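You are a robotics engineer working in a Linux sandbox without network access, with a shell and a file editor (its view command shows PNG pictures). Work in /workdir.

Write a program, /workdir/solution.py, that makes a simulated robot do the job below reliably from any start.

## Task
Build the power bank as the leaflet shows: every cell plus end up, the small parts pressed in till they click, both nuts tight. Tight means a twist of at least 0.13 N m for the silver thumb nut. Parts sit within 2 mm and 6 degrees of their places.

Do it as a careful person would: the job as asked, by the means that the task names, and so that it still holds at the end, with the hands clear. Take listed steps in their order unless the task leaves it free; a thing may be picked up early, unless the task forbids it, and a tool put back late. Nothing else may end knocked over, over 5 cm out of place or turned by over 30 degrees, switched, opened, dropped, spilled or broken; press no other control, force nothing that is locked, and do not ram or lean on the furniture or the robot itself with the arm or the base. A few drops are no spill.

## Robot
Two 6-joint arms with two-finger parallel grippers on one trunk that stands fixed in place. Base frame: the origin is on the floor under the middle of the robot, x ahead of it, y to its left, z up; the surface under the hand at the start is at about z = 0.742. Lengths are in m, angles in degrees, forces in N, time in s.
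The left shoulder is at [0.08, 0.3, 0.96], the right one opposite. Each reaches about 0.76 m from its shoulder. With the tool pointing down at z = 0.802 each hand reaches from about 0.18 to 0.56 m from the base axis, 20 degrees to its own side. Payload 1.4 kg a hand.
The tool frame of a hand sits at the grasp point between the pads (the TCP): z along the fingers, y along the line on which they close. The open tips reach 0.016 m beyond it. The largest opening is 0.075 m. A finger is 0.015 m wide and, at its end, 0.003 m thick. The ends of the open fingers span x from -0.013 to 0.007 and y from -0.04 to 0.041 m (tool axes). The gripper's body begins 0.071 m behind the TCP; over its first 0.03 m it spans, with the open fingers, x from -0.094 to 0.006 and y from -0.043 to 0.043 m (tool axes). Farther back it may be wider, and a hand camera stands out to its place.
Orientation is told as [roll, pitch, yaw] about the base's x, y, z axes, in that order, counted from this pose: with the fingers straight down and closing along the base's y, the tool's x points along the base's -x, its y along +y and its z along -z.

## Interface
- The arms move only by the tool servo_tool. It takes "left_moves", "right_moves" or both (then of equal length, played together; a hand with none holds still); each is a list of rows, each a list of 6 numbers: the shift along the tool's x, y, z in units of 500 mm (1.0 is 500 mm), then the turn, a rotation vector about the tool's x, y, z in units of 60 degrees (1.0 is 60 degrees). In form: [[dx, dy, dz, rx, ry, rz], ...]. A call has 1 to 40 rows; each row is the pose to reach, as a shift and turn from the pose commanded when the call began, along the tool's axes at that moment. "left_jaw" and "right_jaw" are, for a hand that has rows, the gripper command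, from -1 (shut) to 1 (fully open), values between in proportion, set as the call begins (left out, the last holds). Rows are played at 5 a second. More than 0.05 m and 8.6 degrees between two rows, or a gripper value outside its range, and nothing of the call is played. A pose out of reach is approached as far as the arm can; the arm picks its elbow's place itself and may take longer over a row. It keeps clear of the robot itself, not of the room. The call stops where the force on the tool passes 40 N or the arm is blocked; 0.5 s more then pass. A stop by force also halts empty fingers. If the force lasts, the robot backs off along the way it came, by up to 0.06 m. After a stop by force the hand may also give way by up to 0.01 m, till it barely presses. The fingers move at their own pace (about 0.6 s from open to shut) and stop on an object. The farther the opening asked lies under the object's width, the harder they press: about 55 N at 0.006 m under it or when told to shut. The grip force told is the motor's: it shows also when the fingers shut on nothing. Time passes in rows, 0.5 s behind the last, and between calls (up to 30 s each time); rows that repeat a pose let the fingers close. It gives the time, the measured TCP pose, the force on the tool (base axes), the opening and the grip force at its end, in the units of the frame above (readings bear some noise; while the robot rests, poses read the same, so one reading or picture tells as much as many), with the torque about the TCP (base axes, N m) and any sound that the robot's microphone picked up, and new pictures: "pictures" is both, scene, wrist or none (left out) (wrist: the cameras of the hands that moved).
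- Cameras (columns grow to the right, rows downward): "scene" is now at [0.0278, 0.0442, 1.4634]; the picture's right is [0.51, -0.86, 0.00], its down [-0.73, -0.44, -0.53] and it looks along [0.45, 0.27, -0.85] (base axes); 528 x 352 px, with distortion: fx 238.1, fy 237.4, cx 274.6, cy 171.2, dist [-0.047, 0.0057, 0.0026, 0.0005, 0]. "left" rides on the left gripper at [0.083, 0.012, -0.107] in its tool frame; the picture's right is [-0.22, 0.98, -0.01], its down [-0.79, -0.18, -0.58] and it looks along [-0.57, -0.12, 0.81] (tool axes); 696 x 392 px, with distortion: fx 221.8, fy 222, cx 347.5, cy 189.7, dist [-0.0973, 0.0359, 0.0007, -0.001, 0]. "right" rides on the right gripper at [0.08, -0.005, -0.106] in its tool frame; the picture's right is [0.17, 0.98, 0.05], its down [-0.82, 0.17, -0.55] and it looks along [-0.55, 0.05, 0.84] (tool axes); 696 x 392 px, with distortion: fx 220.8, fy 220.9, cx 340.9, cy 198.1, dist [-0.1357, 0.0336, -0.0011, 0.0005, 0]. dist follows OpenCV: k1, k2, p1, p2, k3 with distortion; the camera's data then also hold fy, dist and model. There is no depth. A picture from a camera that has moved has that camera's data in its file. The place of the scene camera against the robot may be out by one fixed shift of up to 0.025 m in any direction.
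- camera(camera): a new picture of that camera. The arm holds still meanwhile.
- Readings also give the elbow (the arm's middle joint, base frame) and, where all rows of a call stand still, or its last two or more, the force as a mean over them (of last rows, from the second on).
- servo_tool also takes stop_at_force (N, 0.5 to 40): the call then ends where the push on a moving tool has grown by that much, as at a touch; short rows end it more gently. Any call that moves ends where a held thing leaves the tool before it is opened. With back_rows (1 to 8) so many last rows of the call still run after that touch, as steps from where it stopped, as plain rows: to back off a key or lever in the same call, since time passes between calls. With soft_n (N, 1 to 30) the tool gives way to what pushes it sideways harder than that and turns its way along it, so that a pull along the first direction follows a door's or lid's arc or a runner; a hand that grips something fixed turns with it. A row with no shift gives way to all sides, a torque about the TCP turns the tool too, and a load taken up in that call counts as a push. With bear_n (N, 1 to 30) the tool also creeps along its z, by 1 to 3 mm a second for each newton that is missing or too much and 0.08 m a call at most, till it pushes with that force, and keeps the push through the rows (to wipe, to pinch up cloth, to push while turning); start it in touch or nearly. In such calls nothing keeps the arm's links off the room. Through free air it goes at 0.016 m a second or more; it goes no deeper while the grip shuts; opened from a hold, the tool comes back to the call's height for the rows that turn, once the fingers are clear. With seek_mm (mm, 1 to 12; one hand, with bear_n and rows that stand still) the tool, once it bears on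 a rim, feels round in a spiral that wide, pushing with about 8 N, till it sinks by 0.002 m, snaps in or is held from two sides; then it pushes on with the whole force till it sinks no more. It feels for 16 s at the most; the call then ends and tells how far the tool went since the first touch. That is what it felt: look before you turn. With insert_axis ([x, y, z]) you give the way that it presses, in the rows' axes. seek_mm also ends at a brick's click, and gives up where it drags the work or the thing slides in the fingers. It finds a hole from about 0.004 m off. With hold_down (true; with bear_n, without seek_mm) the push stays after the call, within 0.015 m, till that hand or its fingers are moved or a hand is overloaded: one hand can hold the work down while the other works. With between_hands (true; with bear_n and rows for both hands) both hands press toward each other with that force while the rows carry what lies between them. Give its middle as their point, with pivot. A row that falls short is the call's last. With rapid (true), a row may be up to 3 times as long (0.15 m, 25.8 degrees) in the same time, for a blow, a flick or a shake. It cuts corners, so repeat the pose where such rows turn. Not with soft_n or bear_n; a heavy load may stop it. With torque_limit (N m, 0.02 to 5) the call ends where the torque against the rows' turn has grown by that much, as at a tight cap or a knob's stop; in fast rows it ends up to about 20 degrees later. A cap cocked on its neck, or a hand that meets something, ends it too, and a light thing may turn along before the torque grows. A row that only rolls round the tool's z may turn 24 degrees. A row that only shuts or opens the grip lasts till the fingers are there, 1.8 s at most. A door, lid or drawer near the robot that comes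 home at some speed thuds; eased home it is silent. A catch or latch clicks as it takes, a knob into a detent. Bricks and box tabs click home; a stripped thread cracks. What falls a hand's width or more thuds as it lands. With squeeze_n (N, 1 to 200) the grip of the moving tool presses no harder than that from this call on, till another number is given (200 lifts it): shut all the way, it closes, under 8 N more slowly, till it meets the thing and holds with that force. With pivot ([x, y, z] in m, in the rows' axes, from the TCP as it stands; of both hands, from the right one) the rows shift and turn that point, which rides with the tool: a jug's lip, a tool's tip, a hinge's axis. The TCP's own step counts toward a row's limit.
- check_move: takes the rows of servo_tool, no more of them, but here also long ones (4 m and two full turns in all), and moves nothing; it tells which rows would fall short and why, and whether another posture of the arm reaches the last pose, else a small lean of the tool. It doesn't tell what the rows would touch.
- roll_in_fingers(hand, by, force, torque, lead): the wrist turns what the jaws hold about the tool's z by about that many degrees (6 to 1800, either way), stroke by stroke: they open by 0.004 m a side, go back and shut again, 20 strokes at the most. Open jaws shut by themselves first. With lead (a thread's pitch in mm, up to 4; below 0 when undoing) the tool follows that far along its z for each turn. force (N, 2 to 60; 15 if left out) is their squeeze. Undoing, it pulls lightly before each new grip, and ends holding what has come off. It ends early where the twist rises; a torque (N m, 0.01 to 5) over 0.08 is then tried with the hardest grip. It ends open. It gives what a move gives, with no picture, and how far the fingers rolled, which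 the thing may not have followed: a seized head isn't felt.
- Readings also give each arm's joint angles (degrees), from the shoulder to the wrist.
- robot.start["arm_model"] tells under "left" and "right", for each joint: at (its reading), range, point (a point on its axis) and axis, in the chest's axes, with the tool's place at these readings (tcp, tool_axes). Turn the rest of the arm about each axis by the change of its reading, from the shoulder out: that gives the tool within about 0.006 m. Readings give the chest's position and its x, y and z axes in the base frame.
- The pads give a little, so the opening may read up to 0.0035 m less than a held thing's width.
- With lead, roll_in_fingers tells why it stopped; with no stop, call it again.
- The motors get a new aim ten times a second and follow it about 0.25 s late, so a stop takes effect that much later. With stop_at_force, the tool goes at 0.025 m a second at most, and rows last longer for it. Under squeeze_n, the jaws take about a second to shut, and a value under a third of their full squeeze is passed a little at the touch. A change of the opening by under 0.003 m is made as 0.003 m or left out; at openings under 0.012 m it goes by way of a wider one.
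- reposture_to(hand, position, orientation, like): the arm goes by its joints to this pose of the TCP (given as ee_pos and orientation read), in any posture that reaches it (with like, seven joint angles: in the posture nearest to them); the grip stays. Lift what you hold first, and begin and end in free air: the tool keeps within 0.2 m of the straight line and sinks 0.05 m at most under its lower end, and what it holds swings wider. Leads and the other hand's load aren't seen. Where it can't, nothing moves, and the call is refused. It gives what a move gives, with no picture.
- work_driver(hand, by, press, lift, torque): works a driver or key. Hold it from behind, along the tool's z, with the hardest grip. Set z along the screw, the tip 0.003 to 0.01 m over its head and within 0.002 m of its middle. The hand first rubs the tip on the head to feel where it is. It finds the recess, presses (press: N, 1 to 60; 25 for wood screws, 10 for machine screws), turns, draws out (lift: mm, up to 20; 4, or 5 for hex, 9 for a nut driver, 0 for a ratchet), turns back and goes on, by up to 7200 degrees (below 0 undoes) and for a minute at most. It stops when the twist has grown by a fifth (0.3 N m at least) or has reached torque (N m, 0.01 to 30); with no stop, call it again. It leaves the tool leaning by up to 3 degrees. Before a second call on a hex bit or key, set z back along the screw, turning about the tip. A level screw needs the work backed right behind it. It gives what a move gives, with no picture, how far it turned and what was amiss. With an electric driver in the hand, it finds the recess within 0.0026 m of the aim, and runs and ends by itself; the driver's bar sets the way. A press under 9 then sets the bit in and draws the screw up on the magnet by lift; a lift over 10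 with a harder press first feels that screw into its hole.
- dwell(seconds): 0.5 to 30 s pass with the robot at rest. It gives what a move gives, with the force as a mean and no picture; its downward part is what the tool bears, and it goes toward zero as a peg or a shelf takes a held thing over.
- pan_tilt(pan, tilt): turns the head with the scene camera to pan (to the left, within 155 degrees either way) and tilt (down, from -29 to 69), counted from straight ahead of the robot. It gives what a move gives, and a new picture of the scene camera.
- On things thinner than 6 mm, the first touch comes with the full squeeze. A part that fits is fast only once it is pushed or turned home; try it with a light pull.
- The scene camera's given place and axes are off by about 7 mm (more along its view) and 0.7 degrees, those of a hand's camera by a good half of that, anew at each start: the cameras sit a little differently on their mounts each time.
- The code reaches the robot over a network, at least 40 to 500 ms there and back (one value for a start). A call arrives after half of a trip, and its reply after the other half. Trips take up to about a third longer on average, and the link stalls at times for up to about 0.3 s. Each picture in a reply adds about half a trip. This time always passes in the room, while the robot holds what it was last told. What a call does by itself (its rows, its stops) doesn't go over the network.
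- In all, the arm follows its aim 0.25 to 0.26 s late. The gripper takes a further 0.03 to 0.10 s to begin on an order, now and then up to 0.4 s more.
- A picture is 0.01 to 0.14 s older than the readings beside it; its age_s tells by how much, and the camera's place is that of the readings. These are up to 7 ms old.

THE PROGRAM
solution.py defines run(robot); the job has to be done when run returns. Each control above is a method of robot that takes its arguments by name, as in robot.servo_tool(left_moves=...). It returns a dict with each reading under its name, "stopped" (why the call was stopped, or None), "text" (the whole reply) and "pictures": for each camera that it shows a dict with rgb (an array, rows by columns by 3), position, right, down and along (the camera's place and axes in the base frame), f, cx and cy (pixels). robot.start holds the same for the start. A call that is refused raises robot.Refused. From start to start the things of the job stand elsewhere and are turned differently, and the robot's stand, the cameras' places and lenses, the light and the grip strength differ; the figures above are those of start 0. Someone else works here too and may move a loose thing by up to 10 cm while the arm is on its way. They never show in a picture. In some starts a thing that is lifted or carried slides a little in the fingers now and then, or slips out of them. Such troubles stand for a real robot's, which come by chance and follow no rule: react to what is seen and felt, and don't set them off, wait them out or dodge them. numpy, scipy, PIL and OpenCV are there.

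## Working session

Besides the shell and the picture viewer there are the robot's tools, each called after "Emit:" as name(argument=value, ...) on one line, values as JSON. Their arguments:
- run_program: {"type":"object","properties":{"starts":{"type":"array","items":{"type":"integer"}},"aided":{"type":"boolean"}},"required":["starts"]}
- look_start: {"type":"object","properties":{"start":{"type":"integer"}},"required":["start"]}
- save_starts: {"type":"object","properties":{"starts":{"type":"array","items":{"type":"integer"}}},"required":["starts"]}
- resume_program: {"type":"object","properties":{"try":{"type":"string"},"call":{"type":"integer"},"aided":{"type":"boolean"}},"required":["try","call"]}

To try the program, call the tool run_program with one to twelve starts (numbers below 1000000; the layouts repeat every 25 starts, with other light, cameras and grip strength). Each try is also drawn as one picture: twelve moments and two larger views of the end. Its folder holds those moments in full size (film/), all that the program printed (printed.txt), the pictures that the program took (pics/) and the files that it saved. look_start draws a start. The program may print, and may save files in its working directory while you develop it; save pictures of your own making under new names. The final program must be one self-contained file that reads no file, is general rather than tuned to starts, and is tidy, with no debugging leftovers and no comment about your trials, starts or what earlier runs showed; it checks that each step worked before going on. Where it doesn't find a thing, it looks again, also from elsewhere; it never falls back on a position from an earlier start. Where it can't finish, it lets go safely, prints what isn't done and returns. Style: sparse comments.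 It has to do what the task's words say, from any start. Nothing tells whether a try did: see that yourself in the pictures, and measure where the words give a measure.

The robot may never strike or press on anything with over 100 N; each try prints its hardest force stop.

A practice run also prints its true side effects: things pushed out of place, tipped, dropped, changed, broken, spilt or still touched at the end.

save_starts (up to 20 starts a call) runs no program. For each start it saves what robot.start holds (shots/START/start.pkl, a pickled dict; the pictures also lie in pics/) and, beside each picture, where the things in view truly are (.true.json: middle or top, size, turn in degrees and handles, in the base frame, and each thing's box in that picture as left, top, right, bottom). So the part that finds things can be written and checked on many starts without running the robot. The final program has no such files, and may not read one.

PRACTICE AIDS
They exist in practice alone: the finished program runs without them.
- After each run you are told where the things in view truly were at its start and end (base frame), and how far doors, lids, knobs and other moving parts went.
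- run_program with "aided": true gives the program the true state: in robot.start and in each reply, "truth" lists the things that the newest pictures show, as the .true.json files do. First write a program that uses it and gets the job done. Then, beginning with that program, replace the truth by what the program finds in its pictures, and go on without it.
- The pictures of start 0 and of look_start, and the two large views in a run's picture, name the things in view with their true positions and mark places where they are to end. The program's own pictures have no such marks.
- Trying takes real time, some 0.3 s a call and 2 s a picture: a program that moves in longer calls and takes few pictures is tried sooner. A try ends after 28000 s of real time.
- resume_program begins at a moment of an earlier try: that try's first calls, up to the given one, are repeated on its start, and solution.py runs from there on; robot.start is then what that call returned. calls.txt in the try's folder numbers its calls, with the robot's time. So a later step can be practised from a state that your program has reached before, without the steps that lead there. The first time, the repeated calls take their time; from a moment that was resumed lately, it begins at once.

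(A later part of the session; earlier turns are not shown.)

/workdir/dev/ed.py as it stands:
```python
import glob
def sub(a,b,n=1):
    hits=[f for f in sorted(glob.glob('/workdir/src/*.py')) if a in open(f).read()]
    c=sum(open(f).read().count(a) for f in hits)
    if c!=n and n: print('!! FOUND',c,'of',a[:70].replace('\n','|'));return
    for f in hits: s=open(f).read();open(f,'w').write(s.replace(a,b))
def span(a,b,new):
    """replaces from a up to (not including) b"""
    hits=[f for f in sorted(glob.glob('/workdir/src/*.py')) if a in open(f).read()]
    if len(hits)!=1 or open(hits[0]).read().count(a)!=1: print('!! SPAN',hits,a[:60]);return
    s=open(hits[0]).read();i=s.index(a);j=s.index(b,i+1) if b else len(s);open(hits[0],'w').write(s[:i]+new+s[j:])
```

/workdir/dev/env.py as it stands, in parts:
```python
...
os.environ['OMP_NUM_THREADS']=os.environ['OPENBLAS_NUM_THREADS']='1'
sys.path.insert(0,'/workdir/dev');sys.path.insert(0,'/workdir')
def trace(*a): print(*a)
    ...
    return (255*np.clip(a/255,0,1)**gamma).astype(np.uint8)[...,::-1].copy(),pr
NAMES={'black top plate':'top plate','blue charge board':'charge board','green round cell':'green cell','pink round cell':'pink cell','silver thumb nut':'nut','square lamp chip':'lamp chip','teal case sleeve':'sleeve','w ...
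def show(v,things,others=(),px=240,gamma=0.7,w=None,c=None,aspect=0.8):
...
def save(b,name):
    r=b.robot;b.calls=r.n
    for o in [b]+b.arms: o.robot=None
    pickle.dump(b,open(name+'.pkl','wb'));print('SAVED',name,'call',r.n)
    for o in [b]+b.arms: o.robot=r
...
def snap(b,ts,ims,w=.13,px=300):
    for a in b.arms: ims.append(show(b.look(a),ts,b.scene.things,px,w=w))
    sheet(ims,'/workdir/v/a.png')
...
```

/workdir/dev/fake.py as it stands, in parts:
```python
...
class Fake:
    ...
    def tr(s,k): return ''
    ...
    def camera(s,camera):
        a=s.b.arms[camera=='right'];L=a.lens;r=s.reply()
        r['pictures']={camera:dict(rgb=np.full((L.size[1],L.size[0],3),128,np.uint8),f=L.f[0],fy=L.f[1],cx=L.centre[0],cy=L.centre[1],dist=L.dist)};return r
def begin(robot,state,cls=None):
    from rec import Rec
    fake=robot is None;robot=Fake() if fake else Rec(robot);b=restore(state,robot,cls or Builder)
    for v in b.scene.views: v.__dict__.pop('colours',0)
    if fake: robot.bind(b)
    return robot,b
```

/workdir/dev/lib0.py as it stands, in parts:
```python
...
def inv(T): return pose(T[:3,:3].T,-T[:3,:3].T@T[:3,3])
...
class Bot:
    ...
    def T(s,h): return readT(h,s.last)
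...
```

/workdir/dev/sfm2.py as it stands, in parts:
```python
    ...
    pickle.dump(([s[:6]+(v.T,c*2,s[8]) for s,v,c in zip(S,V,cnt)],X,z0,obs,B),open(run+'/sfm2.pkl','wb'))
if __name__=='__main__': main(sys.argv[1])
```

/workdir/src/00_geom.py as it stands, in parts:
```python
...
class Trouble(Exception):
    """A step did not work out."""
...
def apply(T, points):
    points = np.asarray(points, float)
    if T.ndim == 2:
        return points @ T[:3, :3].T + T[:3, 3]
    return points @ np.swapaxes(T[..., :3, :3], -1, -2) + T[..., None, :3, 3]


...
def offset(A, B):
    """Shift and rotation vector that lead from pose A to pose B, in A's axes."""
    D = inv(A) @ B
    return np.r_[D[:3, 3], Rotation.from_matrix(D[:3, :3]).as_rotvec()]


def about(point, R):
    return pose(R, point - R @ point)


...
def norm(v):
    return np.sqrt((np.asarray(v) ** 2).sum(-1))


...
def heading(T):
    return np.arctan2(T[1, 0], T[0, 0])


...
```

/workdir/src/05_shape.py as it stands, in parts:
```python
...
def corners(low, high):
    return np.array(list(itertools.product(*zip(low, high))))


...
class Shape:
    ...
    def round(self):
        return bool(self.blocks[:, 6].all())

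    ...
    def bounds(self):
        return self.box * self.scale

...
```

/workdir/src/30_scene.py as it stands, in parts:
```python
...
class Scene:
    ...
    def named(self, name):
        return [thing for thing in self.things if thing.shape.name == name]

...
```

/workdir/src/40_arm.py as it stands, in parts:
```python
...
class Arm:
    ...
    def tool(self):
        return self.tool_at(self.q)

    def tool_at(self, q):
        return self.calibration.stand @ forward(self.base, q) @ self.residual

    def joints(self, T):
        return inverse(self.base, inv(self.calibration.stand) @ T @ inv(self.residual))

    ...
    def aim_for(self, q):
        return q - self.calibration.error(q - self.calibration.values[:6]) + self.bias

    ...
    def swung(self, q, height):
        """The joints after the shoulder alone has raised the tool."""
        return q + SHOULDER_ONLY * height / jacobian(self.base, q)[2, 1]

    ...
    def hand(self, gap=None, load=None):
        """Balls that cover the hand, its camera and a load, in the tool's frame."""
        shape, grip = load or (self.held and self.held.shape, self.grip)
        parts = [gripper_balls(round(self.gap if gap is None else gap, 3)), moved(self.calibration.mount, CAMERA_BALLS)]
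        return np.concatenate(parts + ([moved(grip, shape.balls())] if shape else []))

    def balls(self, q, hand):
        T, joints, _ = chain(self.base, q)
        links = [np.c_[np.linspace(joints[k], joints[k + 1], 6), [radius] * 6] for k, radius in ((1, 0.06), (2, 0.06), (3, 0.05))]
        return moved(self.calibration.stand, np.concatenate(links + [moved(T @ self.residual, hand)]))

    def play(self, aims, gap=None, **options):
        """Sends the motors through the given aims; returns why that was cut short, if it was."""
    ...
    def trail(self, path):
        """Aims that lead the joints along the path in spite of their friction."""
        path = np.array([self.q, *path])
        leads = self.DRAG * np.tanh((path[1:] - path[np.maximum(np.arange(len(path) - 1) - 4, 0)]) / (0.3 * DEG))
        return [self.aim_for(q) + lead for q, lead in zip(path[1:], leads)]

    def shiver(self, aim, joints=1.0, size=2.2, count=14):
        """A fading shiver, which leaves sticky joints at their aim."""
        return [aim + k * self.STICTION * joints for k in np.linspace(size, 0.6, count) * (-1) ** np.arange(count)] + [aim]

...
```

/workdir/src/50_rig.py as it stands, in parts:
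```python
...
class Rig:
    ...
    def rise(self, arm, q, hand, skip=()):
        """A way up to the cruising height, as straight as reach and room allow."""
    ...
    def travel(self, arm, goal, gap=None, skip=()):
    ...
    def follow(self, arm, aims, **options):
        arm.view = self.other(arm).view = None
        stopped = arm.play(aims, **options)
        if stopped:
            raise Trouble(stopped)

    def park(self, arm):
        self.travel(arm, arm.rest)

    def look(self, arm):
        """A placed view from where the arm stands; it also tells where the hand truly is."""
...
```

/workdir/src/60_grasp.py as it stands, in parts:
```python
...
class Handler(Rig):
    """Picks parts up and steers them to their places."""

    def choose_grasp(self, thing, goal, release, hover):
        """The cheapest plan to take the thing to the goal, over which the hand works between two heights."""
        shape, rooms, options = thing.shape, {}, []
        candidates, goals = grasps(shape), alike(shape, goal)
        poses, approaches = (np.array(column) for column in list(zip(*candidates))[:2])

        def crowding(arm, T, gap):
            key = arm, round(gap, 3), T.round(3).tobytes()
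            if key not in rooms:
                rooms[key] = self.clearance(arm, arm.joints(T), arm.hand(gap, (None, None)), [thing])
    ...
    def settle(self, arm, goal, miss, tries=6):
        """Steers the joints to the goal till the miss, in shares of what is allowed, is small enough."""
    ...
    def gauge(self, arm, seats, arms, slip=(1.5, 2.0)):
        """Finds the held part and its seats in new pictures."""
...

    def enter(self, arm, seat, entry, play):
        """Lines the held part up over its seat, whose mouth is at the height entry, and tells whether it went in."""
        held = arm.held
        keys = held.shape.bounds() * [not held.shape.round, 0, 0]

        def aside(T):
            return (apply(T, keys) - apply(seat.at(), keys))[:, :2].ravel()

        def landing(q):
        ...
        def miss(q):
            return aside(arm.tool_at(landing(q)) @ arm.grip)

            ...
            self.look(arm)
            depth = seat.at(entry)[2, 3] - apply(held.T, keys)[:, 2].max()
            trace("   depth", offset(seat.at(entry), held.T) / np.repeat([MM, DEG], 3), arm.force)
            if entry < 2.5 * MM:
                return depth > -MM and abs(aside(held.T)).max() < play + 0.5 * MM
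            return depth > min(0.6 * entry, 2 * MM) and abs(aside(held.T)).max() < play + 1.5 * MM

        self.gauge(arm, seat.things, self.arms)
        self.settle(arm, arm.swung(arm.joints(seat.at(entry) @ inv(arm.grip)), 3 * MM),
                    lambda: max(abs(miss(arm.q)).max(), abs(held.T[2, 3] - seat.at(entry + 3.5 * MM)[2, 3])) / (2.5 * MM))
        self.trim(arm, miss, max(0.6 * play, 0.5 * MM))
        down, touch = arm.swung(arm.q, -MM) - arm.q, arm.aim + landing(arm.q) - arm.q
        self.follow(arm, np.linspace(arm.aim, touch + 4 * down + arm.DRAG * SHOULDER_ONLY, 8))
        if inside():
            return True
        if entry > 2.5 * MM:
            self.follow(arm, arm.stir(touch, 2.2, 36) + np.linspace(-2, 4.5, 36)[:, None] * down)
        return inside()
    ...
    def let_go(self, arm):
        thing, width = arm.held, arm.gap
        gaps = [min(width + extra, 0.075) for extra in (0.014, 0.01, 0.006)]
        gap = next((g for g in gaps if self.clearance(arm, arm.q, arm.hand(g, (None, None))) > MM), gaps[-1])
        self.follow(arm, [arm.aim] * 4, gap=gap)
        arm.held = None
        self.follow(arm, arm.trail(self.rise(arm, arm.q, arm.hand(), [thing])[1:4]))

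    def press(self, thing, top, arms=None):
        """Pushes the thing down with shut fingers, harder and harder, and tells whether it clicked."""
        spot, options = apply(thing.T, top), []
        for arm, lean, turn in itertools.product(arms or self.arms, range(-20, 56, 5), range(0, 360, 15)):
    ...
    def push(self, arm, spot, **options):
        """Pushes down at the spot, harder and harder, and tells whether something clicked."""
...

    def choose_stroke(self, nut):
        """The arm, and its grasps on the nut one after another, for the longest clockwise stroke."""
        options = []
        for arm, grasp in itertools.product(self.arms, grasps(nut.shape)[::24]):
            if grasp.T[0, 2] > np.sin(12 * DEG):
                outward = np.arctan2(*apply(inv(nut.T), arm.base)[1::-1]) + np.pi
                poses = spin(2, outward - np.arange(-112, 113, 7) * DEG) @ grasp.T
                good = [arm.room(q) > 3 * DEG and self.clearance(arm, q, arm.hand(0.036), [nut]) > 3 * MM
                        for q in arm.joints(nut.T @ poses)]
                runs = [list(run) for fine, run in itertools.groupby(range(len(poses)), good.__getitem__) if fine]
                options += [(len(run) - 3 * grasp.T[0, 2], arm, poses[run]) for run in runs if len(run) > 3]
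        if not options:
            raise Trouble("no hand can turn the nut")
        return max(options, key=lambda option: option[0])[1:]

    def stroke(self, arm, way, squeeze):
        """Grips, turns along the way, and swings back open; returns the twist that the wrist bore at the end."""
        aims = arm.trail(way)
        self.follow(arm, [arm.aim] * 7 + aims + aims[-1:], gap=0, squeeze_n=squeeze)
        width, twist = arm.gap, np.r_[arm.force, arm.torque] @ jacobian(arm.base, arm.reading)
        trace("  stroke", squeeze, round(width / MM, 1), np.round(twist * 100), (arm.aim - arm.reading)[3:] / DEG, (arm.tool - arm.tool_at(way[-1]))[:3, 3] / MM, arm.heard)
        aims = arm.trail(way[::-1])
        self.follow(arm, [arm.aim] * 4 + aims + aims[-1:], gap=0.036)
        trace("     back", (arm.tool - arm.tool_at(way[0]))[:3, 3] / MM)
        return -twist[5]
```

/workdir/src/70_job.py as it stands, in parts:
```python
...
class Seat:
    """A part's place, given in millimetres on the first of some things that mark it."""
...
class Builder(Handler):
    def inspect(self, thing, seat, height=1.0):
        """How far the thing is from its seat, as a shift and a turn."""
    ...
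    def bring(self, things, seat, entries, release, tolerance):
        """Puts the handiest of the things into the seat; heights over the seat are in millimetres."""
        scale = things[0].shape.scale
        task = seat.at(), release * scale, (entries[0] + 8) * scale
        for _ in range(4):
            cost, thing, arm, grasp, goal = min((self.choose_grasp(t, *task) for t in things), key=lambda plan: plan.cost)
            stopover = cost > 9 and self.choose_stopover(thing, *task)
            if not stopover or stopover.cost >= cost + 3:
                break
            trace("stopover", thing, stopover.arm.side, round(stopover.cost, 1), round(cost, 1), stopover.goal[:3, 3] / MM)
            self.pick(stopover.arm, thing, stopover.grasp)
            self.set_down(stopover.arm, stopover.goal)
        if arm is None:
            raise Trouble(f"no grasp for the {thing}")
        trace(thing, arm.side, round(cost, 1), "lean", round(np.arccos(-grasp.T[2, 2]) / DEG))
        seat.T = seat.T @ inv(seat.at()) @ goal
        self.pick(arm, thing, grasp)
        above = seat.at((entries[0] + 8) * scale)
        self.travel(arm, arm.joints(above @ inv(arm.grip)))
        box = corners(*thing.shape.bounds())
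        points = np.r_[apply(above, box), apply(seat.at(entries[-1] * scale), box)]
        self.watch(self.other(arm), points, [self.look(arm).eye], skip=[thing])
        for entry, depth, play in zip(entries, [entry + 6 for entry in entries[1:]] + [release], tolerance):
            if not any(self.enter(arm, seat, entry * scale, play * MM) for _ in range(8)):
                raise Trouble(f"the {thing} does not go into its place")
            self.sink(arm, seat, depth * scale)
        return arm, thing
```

```bash
cd /workdir && head -14 runs/039_start8/printed.txt | tr -s ' '
```

```text
right 33 -0.9659258262890682
 stroke 8 18.9 [-43. 25. 100. 84. 24. -19.] [ 0.3 -1. 0.7] [-1.3 -2.3 0.4] back [-0.5 0.7 -0.5] 855 z848-861 T0 y78 482 -137 y-129]
 stroke 8 19.2 [-30. 20. 130. 118. 17. -22.] [ 0.2 -1.1 0.8] [-1.7 -2.9 -0.3] back [-0.9 -0.7 -0.9] 854 z848-861 T0 y-146 481 -137 y-129]
 stroke 8 19.2 [-23. 34. 77. 56. 12. -11.] [ 0.5 -0.7 0.8] [-1.9 -1.7 -1.6] back [-0.7 0.9 -0.1] 854 z847-860 T0 y-11 482 -137 y-129]
 stroke 8 19.2 [-11. 26. 123. 106. 6. -23.] [ 0.7 -0.7 0.8] [-2.3 -2.6 -0.8] back [-0.6 -0.1 -0.3] 853 z847-860 T0 y124 482 -137 y-129]
 stroke 8 19.2 [-27. 42. 102. 76. 18. -17.] [ 0.2 -0.7 0.6] [-1.7 -1.7 -0.4] back [ 0.4 -0.1 0.1] 853 z846-859 T0 y-101 482 -137 y-129]
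 stroke 8 19.2 [-21. 19. 85. 72. 12. -14.] [ 0.2 -0.7 0.6] [-1.6 -1.7 -1.1] back [-0.9 0.1 -0.6] 852 z846-859 T0 y34 482 -137 y-129]
 stroke 8 19.2 [-45. 49. 141. 111. 18. -17.] [ 0.3 -0.7 0.5] [-2. -1.7 -1.5] back [-0.9 -0.1 -0.9] 852 z845-858 T0 y168 482 -137 y-129]
 stroke 8 19.2 [ 4. 26. 144. 127. 5. -25.] [ 0.1 -0.8 0.6] [-1.5 -2.2 -0.8] back [-0.8 0. -0.8] 851 z845-858 T0 y-57 482 -137 y-129]
 stroke 8 18.3 [-31. 17. 93. 80. 16. -13.] [ 0.1 -0.5 0.8] [-0.9 -0.5 -0.8] back [-0.9 0. -0.1] 851 z844-857 T0 y152 482 -137 y-129]
 stroke 8 19.2 [-31. 34. 136. 115. 16. -22.] [ 0. -0.5 0.8] [-1.6 -1.4 -0.3] back [-0.9 -0.2 -1.3] 851 z844-857 T0 y139 482 -137 y-129]
 stroke 8 19.2 [ 9. 74. 148. 101. 0. -26.] [ 0.5 -0.5 0.9] [-1.9 -0.7 -0.9] back [-0.7 -0.4 -1. ] 851 z844-857 T0 y139 481 -137 y-129]
 stroke 8 19.2 [ 20. 22. 93. 78. -4. -17.] [ 0.5 -0.4 0.8] [-1.7 -1. -1. ] back [-0.3 0.2 0.2] 851 z844-857 T0 y139 481 -137 y-129]
SAVED down call 875
```

```bash
cd /workdir && cat > solution.py <<'E'
import sys; sys.path.insert(0,'/workdir/dev')
from fake import *
import env,re
np.set_printoptions(precision=1)
def run(robot):
    env.trace=lambda *a:str(a[0]).strip() in('miss','gauge','trim') or print(*a,end=' ')
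    robot,b=begin(robot,'039_start8/down');sc=b.scene;H=sc.holder;ims=[];N=lambda n:sc.named(n)[0]
    P=N('top plate');U=np.repeat([MM,DEG],3);seat=Seat([P,H],STUDS[1],6);t=max(sc.named('nut'),key=lambda t:t.T[2,3])
    t.T=seat.at(.0);a,G=b.choose_stroke(t);way=a.joints(t.T@G)
    b.follow(a,a.trail(way[:14]));T=a.tool_at(way[13]);b.settle(a,way[13],lambda:norm((a.tool-T)[:3,3])/(1*MM))
    for free in(1,0):
      b.follow(a,[a.aim]*7,gap=.036*free,squeeze_n=50);T=a.tool;q0=a.q;aim0=a.aim;c=t.T[:3,3]
      for i in range(1,5 if free else 28):
        q=a.joints(about(c,rot(2,-1.5*i*DEG))@T);d=(a.joints(about(c,rot(2,-(1.5*i+1)*DEG))@T)-q)/DEG
        s=a.play([aim0+q-q0]*3);tw=-(a.torque+np.cross(a.tool[:3,3]-c,a.force))[2];lag=(a.STIFFNESS*(a.aim-a.reading-a.bias))@d
        robot.camera(camera='right')
        print(1.5*i,'turned %.1f tw %.2f lag %.2f'%(-heading(a.tool@inv(T))/DEG,tw,lag),robot.tr('nut').split(']')[0][-5:],robot.tr('base')[-6:],s or '',a.heard[-30:] if not isinstance(robot,Fake) else '')
        if s or 'crack' in a.heard: break
      if free: b.follow(a,a.shiver(aim0))
if __name__=='__main__': os.chdir('/tmp');run(None)
E
python solution.py | tail -1
```

```text
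40.5 turned 40.5 tw -0.00 lag 0.00    
```

Emit:
resume_program(try="039_start8", call=875, aided=true)

```text
start 8: the program ran to its end; ended at 1821 s after 72 calls; force stops 0; side effects: pb nut is still touched; picture: runs/040_start8/film.png
truly, at the start (base frame, m): pink round cell middle [0.51, 0.075, 0.782], turned -61.0 degrees; pink round cell middle [0.47, 0.046, 0.782], turned 116.0 degrees; pink round cell middle [0.481, 0.116, 0.782], turned -127.0 degrees; pink round cell middle [0.43, 0.017, 0.782], turned 120.0 degrees; green round cell middle [0.551, 0.105, 0.782], turned 103.0 degrees; green round cell middle [0.4, 0.057, 0.782], turned 96.0 degrees; green round cell middle [0.661, 0.178, 0.777], turned -135.0 degrees; green round cell middle [0.441, 0.086, 0.782], turned -55.0 degrees; teal case sleeve middle [0.647, 0.036, 0.78], turned -39.0 degrees; yellow contact plate middle [0.448, -0.35, 0.758], turned 30.0 degrees; black top plate middle [0.598, -0.185, 0.759], turned -141.0 degrees; blue charge board middle [0.4, -0.287, 0.758], turned -132.0 degrees; white port block middle [0.27, -0.231, 0.752], turned 150.0 degrees; square lamp chip middle [0.331, -0.384, 0.758], turned 53.0 degrees; silver thumb nut middle [0.374, 0.0, 0.751], turned 23.0 degrees; silver thumb nut middle [0.391, -0.139, 0.751], turned 63.0 degrees
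truly, at the end (base frame, m): teal case sleeve middle [0.481, -0.137, 0.804], turned -129.0 degrees; black top plate middle [0.481, -0.136, 0.841], turned -129.0 degrees; blue charge board middle [0.481, -0.137, 0.829], turned -129.0 degrees; white port block middle [0.466, -0.155, 0.837], turned -131.0 degrees; square lamp chip middle [0.482, -0.135, 0.832], turned 52.0 degrees; silver thumb nut middle [0.45, -0.175, 0.851], turned 115.0 degrees; silver thumb nut middle [0.391, -0.139, 0.751], turned 63.0 degrees; white lamp dome middle [0.388, -0.095, 0.754], turned -4.0 degrees; red push button middle [0.499, -0.238, 0.752], turned -12.0 degrees; black cell base middle [0.481, -0.137, 0.802], turned -129.0 degrees; wooden cell block middle [0.473, 0.081, 0.753], turned -143.0 degrees; small blue mat middle [0.601, -0.184, 0.75], turned -136.0 degrees; blue parts mat middle [0.382, -0.335, 0.75], turned -127.0 degrees; leaflet middle [0.715, -0.338, 0.886], turned -132.0 degrees; new phone screen middle [0.255, -0.453, 0.758], turned 147.0 degrees; gold phone body middle [0.202, -0.535, 0.76], turned 147.0 degrees
1.5 turned 1.1 tw -0.02 lag 0.08  y139 y-129]  
3.0 turned 2.7 tw -0.05 lag 0.05  y139 y-129]  
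4.5 turned 3.9 tw -0.04 lag 0.11  y139 y-129]  
6.0 turned 5.4 tw -0.04 lag 0.10  y139 y-129]  
1.5 turned 0.5 tw -0.03 lag 0.18  y139 y-129]  
3.0 turned 1.8 tw -0.11 lag 0.21  y139 y-129]  
4.5 turned 3.3 tw -0.07 lag 0.23  y139 y-129]  
6.0 turned 5.3 tw -0.02 lag 0.14  y139 y-129]  
7.5 turned 7.0 tw -0.01 lag 0.11  y139 y-129]  
9.0 turned 8.7 tw 0.02 lag 0.08  y139 y-129]  
10.5 turned 9.8 tw -0.03 lag 0.15  y139 y-129]  
12.0 turned 10.9 tw -0.08 lag 0.22  y139 y-129]  
13.5 turned 12.2 tw -0.13 lag 0.24  y139 y-129]  
15.0 turned 13.2 tw -0.18 lag 0.35  y138 y-129]  
16.5 turned 14.9 tw -0.21 lag 0.33  y137 y-129]  
18.0 turned 16.4 tw -0.21 lag 0.33  y135 y-129]  
19.5 turned 17.8 tw -0.19 lag 0.33  y134 y-129]  
21.0 turned 19.1 tw -0.19 lag 0.39  y133 y-129]  
22.5 turned 20.9 tw -0.24 lag 0.33  y131 y-129]  
24.0 turned 22.2 tw -0.22 lag 0.36  y130 y-129]  
25.5 turned 23.6 tw -0.26 lag 0.40  y128 y-129]  
27.0 turned 24.9 tw -0.25 lag 0.46  y127 y-129]  
28.5 turned 26.6 tw -0.29 lag 0.42  y125 y-129]  
30.0 turned 28.2 tw -0.26 lag 0.40  y124 y-129]  
31.5 turned 29.5 tw -0.28 lag 0.44  y123 y-129]  
33.0 turned 31.0 tw -0.27 lag 0.47  y121 y-129]  
34.5 turned 32.3 tw -0.31 lag 0.51  y120 y-129]  
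36.0 turned 33.9 tw -0.32 lag 0.52  y119 y-129]  
37.5 turned 35.2 tw -0.32 lag 0.57  y117 y-129]  
39.0 turned 36.4 tw -0.35 lag 0.64  y116 y-129]  
40.5 turned 38.0 tw -0.35 lag 0.65  y115 y-129]
```

```bash
cd /workdir && python - <<'E'
import sys;sys.path.insert(0,'dev')
from ed import *
span('    def stroke(self',None,'''    def straddle(self, arm, nut, grasp):
        T = nut.T @ grasp
        if norm(offset(arm.tool, T) / np.repeat([6 * MM, 20 * DEG], 3)) > 1:
            self.travel(arm, arm.swung(arm.joints(T), 0.018), self.STRADDLE)
            self.look(arm)
        self.settle(arm, arm.joints(T), lambda: norm((arm.tool - T)[:3, 3]) / (1.5 * MM))

    def stroke(self, arm, tools):
        """Turns with a grip so light that it slips on a snug nut, and swings back open."""
        way = arm.joints(tools)
        slid_off = arm.play([arm.aim] * 7 + arm.trail(way), gap=0, squeeze_n=8)
        back = way[:norm(way - arm.q).argmin() + 1][::-1]
        trace("  stroke", round(arm.gap / MM, 1), (arm.tool - tools[-1])[:3, 3] / MM)
        self.follow(arm, [arm.aim] * 4 + arm.trail([*back, back[-1]]), gap=self.STRADDLE)
        return not slid_off

    def twist_home(self, arm, nut, grasp):
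        """Turns the nut in small steps with a hard grip, and tells whether it came tight."""
        def twist(count):
            for _ in range(count):
                turns.append(arm.joints(about(nut.middle, rot(2, -2.5 * DEG * len(turns))) @ start))
                self.follow(arm, [aim + turns[-1] - turns[0]] * 3)
                yield (arm.torque + np.cross(arm.tool[:3, 3] - nut.middle, arm.force))[2]

        self.straddle(arm, nut, grasp)
        start, aim, turns, twists = arm.tool, arm.aim, [arm.q], [0, 0]
        friction = np.mean(list(twist(4))[1:])
        self.follow(arm, [arm.aim] * 7, gap=0, squeeze_n=50)
        for reading in twist(16):
            twists.append(reading - friction)
            if np.mean(twists[-3:]) > self.TIGHT or twists[-1] > 1.8 * self.TIGHT:
                break
        trace("  twist", round(friction, 2), np.round(np.array(twists) * 100))
        self.follow(arm, [arm.aim_for(arm.q)] * 2)
        self.follow(arm, [arm.aim] * 4, gap=self.STRADDLE)
        return np.mean(twists[-3:]) > 0.8 * self.TIGHT

    def screw(self, nut, seat, height):
        """Spins the nut down from the given height over its seat and tightens it."""
        nut.T = seat.at()
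        arm, poses = self.choose_stroke(nut)
        advance, middle = self.PITCH * 7 * (len(poses) - 1) / 360, max(len(poses) // 2 - 4, 0)
        for _ in range(8):
            gripped = False
            for k in range(int(max(height, 0.7 * MM) / advance) + 1):
                nut.T = seat.at(max(height - (k + 1) * advance, 0))
                if not gripped or k % 5 == 0:
                    self.straddle(arm, nut, poses[0])
                gripped = self.stroke(arm, nut.T @ poses)
            self.follow(arm, arm.trail(arm.joints(nut.T @ poses[:middle + 1])))
            if self.twist_home(arm, nut, poses[middle]):
                self.back_off(arm, nut)
                return
            height = 0
        raise Trouble("the nut does not come tight")
''')
sub('''    """Picks parts up and steers them to their places."""
''','''    """Picks parts up and steers them to their places."""

    STRADDLE, PITCH, TIGHT = 0.036, 0.75 * MM, 0.22
''')
sub('''        arm.held = None
        self.follow(arm, arm.trail(self.rise(arm, arm.q, arm.hand(), [thing])[1:4]))
''','''        arm.held = None
        self.back_off(arm, thing)

    def back_off(self, arm, thing):
        self.follow(arm, arm.trail(self.rise(arm, arm.q, arm.hand(), [thing])[1:4]))
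''')
sub('''        self.follow(arm, arm.trail(self.rise(arm, arm.q, arm.hand(), [thing])[1:4]))
        return clicked''','''        self.back_off(arm, thing)
        return clicked''')
sub('''        box = corners(*thing.shape.bounds())
        points = np.r_[apply(above, box), apply(seat.at(entries[-1] * scale), box)]
''','''        edges = thing.shape.balls()[::len(thing.shape.balls()) // 24, :3]
        points = np.r_[apply(above, edges), apply(seat.at(entries[-1] * scale), edges[::3])]
''')
E
cat > solution.py <<'E'
import sys; sys.path.insert(0,'/workdir/dev')
from fake import *
import env,re
np.set_printoptions(precision=1)
def run(robot):
    env.trace=lambda *a:str(a[0]).strip() in('miss','gauge','trim','stroke') or isinstance(robot,Fake) or print(*a)
    robot,b=begin(robot,'039_start8/down');sc=b.scene;H=sc.holder;ims=[];N=lambda n:sc.named(n)[0]
    P=N('top plate');U=np.repeat([MM,DEG],3);seat=Seat([P,H],STUDS[1],6);t2,t=sorted(sc.named('nut'),key=lambda t:t.T[2,3])
    t.T=seat.at(.0);a,G=b.choose_stroke(t);print(b.twist_home(a,t,G[12]),robot.tr('nut'));b.back_off(a,t)
    for t,seat,task in((t2,Seat([P,H],STUDS[0],6),((7,),6,(.4,))),(N('button'),Seat([P],BUTTON_AT,0),((6,),1,(.3,))),(N('dome'),Seat([P],LAMP_AT,0),((6,),1,(.4,)))):
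        try:
            a,_=b.bring([t],seat,*task)
            b.gauge(a,seat.things,b.arms);print(offset(seat.at(),t.T)/U,robot.tr(t.shape.name))
            if t is not t2: snap(b,[t,P],ims,px=370,w=.06);b.push(a,t.middle,gap=0,squeeze_n=50)
            b.let_go(a);b.inspect(t,seat,6 if t is t2 else 2);print(robot.tr(t.shape.name))
            if t is t2 and not isinstance(robot,Fake): b.screw(t,seat,.0045);b.inspect(t,seat,2);print(robot.tr('nut'))
            save(b,t.shape.name[:3])
        except Trouble as e:
            print(e,robot.tr(t.shape.name));snap(b,[t,P],ims,px=370,w=.06);save(b,'fail');return
    for a in b.arms: b.park(a)
    b.TIGHT=.9;a,G=b.choose_stroke(t2)
    for i in range(2): a.heard='';b.twist_home(a,t2,G[12]);b.look(a);print(a.heard[:30],robot.tr('nut'),robot.tr('base'))
if __name__=='__main__': os.chdir('/tmp');run(None)
E
python solution.py | tail -1;rm v/a.png
```

```text
clickclickclickclickclickclick  
```

Emit:
resume_program(try="039_start8", call=875, aided=true)

```text
start 8: the program ran to its end; ended at 2269 s after 246 calls; force stops 0; side effects: pb nut is still touched; picture: runs/041_start8/film.png
truly, at the start (base frame, m): pink round cell middle [0.51, 0.075, 0.782], turned -61.0 degrees; pink round cell middle [0.47, 0.046, 0.782], turned 116.0 degrees; pink round cell middle [0.481, 0.116, 0.782], turned -127.0 degrees; pink round cell middle [0.43, 0.017, 0.782], turned 120.0 degrees; green round cell middle [0.551, 0.105, 0.782], turned 103.0 degrees; green round cell middle [0.4, 0.057, 0.782], turned 96.0 degrees; green round cell middle [0.661, 0.178, 0.777], turned -135.0 degrees; green round cell middle [0.441, 0.086, 0.782], turned -55.0 degrees; teal case sleeve middle [0.647, 0.036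, 0.78], turned -39.0 degrees; yellow contact plate middle [0.448, -0.35, 0.758], turned 30.0 degrees; black top plate middle [0.598, -0.185, 0.759], turned -141.0 degrees; blue charge board middle [0.4, -0.287, 0.758], turned -132.0 degrees; white port block middle [0.27, -0.231, 0.752], turned 150.0 degrees; square lamp chip middle [0.331, -0.384, 0.758], turned 53.0 degrees; silver thumb nut middle [0.374, 0.0, 0.751], turned 23.0 degrees; silver thumb nut middle [0.391, -0.139, 0.751], turned 63.0 degrees
truly, at the end (base frame, m): teal case sleeve middle [0.482, -0.139, 0.806], turned -128.0 degrees; black top plate middle [0.483, -0.141, 0.844], turned -128.0 degrees; blue charge board middle [0.483, -0.141, 0.831], turned -128.0 degrees; white port block middle [0.469, -0.16, 0.839], turned -130.0 degrees; square lamp chip middle [0.485, -0.14, 0.835], turned 53.0 degrees; silver thumb nut middle [0.454, -0.18, 0.852], turned 129.0 degrees; silver thumb nut middle [0.514, -0.104, 0.859], turned -107.0 degrees; white lamp dome middle [0.388, -0.095, 0.754], turned -4.0 degrees; wooden cell block middle [0.473, 0.081, 0.753], turned -143.0 degrees; black cell base middle [0.482, -0.139, 0.804], turned -128.0 degrees; small blue mat middle [0.601, -0.184, 0.75], turned -136.0 degrees; blue parts mat middle [0.382, -0.335, 0.75], turned -127.0 degrees; leaflet middle [0.715, -0.338, 0.886], turned -132.0 degrees; new phone screen middle [0.255, -0.453, 0.758], turned 147.0 degrees
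  twist 0.03 [ 0.  0. -2. -4. -2. 12. 16. 16. 20. 28. 20.]
True [451 -175 851 z844-857 T0 y128] [391 -139 751 z745-758 T0 y63]
nut right 1.5 lean 15
  seen [ 0.4 -0.1 -0.2] 0.93 10
  gap 18.599999999999998 19.8
   depth [ 0.2  1.7 -1.5 -0.3 -0.2 -0.3] [-0.1 -1.1 -3.2]
   depth [ 0.4  1.8 -1.1 -0.3 -0.5 -0.5] [-7.3 -3.5 -4.2]
   depth [ 0.6  1.1 -0.9  0.1 -0.1  0.1] [ 0.   0.5 -2. ]
   depth [ 0.2  0.2 -1.8 -0.7 -0.2 -0.3] [ 4.   1.1 -4. ]
   depth [-0.2  1.6 -0.5 -0.1 -0.2 -0.3] [-8.8 -1.  -1.8]
   depth [-0.3  0.9 -1.1 -0.7 -0.3 -0.5] [ 2.9 -0.4 -2.6]
   depth [ 0.3  2.  -0.3 -0.  -0.1 -0.2] [-1.1 -0.9 -3. ]
   depth [-0.2  1.1 -1.1 -0.8 -0.4 -0.4] [ 0.1  0.4 -2.8]
   depth [ 0.3  2.4 -0.2 -0.5 -0.2 -0.4] [-6.2 -1.2 -2.3]
   depth [-0.2  0.8 -1.7 -1.  -0.2 -0.5] [ 0.1 -0.3 -4.3]
   depth [ 0.3  2.5 -0.1 -0.6 -0.4 -0.5] [-2.9 -0.6 -2.1]
   depth [-0.2  2.8 -0.  -0.9 -0.6 -0.7] [ 3.8  0.  -1.9]
   depth [-1.1  1.2  0.8  0.1  0.1 -0.1] [-3.7  0.7 -1.8]
   depth [-1.1  0.  -0.  -0.4  0.1  0.2] [-0.9  0.5 -2.7]
   depth [ 0.   1.7  0.2 -0.9 -0.2 -0.5] [-3.1 -1.3 -2.9]
   depth [-0.1  1.7  0.3 -1.2 -0.4 -0.7] [-0.6  0.8 -3.7]
the nut does not go into its place [454 -180 852 z845-859 T3 y129] [514 -104 859 z852-866 T4 y-107]
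SAVED fail call 1121
```

View /workdir/v/a.png

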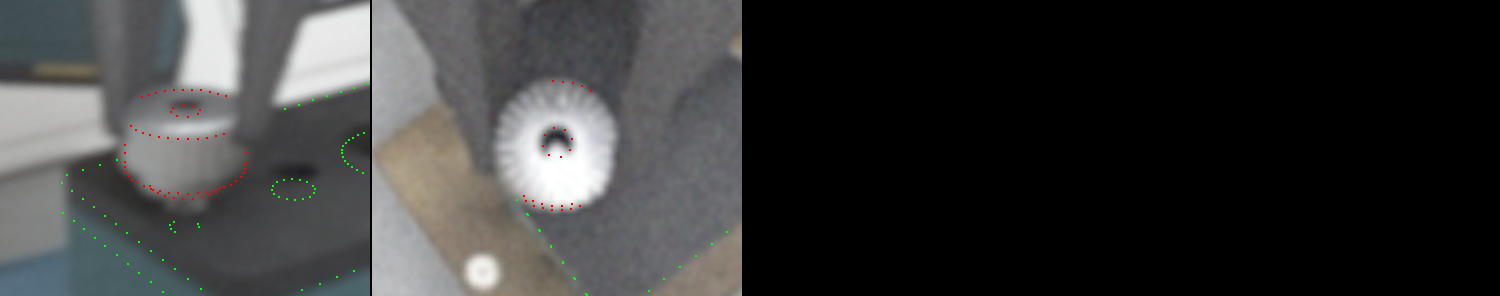

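```bash
cd /workdir && python - <<'E'
import sys;sys.path.insert(0,'dev')
from ed import *
sub('def enter(self, arm, seat, entry, play):','def enter(self, arm, seat, entry, play, hover=3.5 * MM):')
sub('''inv(arm.grip)), 3 * MM),
                    lambda: max(abs(miss(arm.q)).max(), abs(held.T[2, 3] - seat.at(entry + 3.5 * MM)[2, 3])) / (2.5 * MM))''',
'''inv(arm.grip)), hover),
                    lambda: max(abs(miss(arm.q)).max(), abs(held.T[2, 3] - seat.at(entry + hover)[2, 3])) / (2.5 * MM))''')
sub('''    def choose_stroke(self''','''    def start_nut(self, arm, seat, entry):
        """Sets the held nut on its stud, and tries with a light pull whether the thread has taken it."""
        self.enter(arm, seat, entry, 0.4 * MM, 7 * MM)
        q = arm.q
        pull = arm.swung(q, seat.at(entry + 4.5 * MM)[2, 3] - arm.held.T[2, 3])
        self.follow(arm, arm.shiver(arm.aim_for(pull), SHOULDER_ONLY, 1.6))
        self.look(arm)
        if arm.held.T[2, 3] > seat.at(entry + MM)[2, 3]:
            return False
        self.follow(arm, arm.shiver(arm.aim_for(q), size=1.5))
        return True

    def choose_stroke(self''')
sub('''            if not any(self.enter(arm, seat, entry * scale, play * MM) for _ in range(8)):''',
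'''            if not any(self.start_nut(arm, seat, entry * scale) if thing.shape.name == "nut" else self.enter(arm, seat, entry * scale, play * MM) for _ in range(8)):''')
E
sed -i 's/((7,),6,(.4,))/((7,),9,(.4,))/' solution.py; python solution.py | tail -1;rm v/a.png
```

```text
SAVED fail call 996
```

Emit:
resume_program(try="039_start8", call=875, aided=true)

```text
start 8: the program ran to its end; ended at 2467 s after 285 calls; force stops 0; side effects: the hand isn't clear of pb sleeve; picture: runs/042_start8/film.png
truly, at the start (base frame, m): pink round cell middle [0.51, 0.075, 0.782], turned -61.0 degrees; pink round cell middle [0.47, 0.046, 0.782], turned 116.0 degrees; pink round cell middle [0.481, 0.116, 0.782], turned -127.0 degrees; pink round cell middle [0.43, 0.017, 0.782], turned 120.0 degrees; green round cell middle [0.551, 0.105, 0.782], turned 103.0 degrees; green round cell middle [0.4, 0.057, 0.782], turned 96.0 degrees; green round cell middle [0.661, 0.178, 0.777], turned -135.0 degrees; green round cell middle [0.441, 0.086, 0.782], turned -55.0 degrees; teal case sleeve middle [0.647, 0.036, 0.78], turned -39.0 degrees; yellow contact plate middle [0.448, -0.35, 0.758], turned 30.0 degrees; black top plate middle [0.598, -0.185, 0.759], turned -141.0 degrees; blue charge board middle [0.4, -0.287, 0.758], turned -132.0 degrees; white port block middle [0.27, -0.231, 0.752], turned 150.0 degrees; square lamp chip middle [0.331, -0.384, 0.758], turned 53.0 degrees; silver thumb nut middle [0.374, 0.0, 0.751], turned 23.0 degrees; silver thumb nut middle [0.391, -0.139, 0.751], turned 63.0 degrees
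truly, at the end (base frame, m): teal case sleeve middle [0.482, -0.137, 0.803], turned -129.0 degrees; black top plate middle [0.481, -0.137, 0.841], turned -129.0 degrees; white port block middle [0.467, -0.156, 0.837], turned -131.0 degrees; silver thumb nut middle [0.451, -0.175, 0.851], turned 121.0 degrees; silver thumb nut middle [0.512, -0.099, 0.851], turned 38.0 degrees; white lamp dome middle [0.483, -0.135, 0.848], turned -44.0 degrees; red push button middle [0.498, -0.116, 0.845], turned 67.0 degrees; black cell base middle [0.481, -0.137, 0.802], turned -129.0 degrees; small blue mat middle [0.601, -0.184, 0.75], turned -136.0 degrees; wooden cell block middle [0.473, 0.081, 0.753], turned -143.0 degrees; blue parts mat middle [0.382, -0.335, 0.75], turned -127.0 degrees; leaflet middle [0.715, -0.338, 0.886], turned -132.0 degrees
  twist 0.05 [ 0.  0. -1. -4. -2.  8. 14. 14. 15. 18. 18. 20. 22. 24.]
True [451 -175 851 z844-857 T0 y121] [391 -139 751 z745-758 T0 y63]
nut right 1.5 lean 15
  seen [ 0.5 -0.1 -0.3] 0.9 10
  gap 18.599999999999998 19.8
   depth [ 0.2  0.4 -2.2 -0.3 -0.5 -0. ] [-5.3 -1.4  0.7]
[0.1 1.4 4.3 1.9 0.  0.1] [451 -176 851 z844-857 T0 y121] [512 -99 855 z849-862 T0 y-106]
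  inspect nut [-0.3  0.9  4.4  1.4  0.7 -0.1] 0.62 0.87 [-47.8   1.7  96.5]
[451 -176 851 z844-857 T0 y121] [512 -99 855 z849-862 T0 y-106]
  twist 0.01 [ 0.  0.  9. 11. 13.  8.  2.  4. 12. 12. 17. 17. 19. 22. 25. 23.]
  inspect nut [-0.2  0.4  0.4  0.4  1.3  0.5] 0.58 0.91 [-48.2   0.9  92.6]
[451 -175 851 z844-857 T0 y121] [512 -99 851 z844-857 T0 y77]
SAVED nut call 997
button right 1.8 lean 10
  seen [-0.1  0.1  0.1] 0.88 48
  gap 11.7 12.2
   depth [ 0.2 -0.9  0.5 -0.2  0.4  0.4] [-1.9  0.4  2.7]
   depth [-0.7  0.3 -3.4  0.1  0.7  0.2] [-8.5 -3.9 -1.6]
[ 0.5 -1.7  1.3 -0.8 -0.5  0.4] [498 -116 847 z839-854 T1 y67]
   press 8 [-2.5 -1.   6.6] 
   press 15 [ 4.5  1.4 17.4] 
   press 21 [ 2.1  1.2 21.7] snap
  inspect button [ 0.1 -0.1  0.4 -1.9  0.4 -0.4] 0.63 0.83 [-25.6   0.3  86.5]
[497 -116 845 z838-853 T0 y67]
SAVED but call 1030
dome right 1.4 lean 10
  seen [ 0.4 -0.1  0.5] 0.76 4
  gap 24.299999999999997 25.5
   depth [ 0.2 -0.4  0.9 -0.   0.2  0.1] [-7.4 -3.6  0.3]
   depth [-0.1 -0.3 -0.6  0.1  0.5 -0.1] [1.4 1.2 0.5]
   depth [ 0.6 -0.   1.2 -0.2 -0.2  0.3] [-2.9 -0.5  1.3]
   depth [ 0.3 -1.7  1.  -0.6 -0.1  0. ] [-1.8 -0.7  1.4]
   depth [-0.  -0.2 -0.4 -0.  -0.1 -0.2] [-7.8 -2.8 -0.4]
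   depth [ 0.3 -0.1 -2.   0.  -0.1  0. ] [0.5 0.2 0. ]
   depth [-0.3 -0.3 -2.8 -0.1  0.2  0. ] [-6.7 -3.2 -0.7]
[ 0.1 -0.5  2.7  0.8 -0.7 -0.1] [483 -135 849 z839-859 T3 y-44]
   press 8 [-4.8 -0.9  5.9] 
   press 15 [-4.8 -1.2 14.3] 
   press 21 [-2.2 -0.4 20.5] snap
  inspect dome [ 0.3  0.1  1.1  2.3 -2.6 -0.8] 0.68 0.82 [-1.7  0.5 87.1]
[482 -135 848 z838-857 T0 y-44]
SAVED dom call 1100
  twist 0.07 [ 0.  0. 10. 19. 26. 25. 19. 25. 28. 28. 29. 34. 33. 34. 37. 37. 33. 29.]
 [451 -176 851 z844-857 T0 y122] [512 -99 851 z844-857 T0 y47] [481 -137 802 z753-851 T0 y-129]
  twist 0.06 [  0.   0.  20.  20.  11. -15. -20. -13.  -5.   4.  10.  25.  36.  40.  41.  45.  32.  27.]
 [451 -175 851 z844-857 T0 y121] [512 -99 851 z844-857 T0 y38] [481 -137 802 z753-851 T0 y-129]
```

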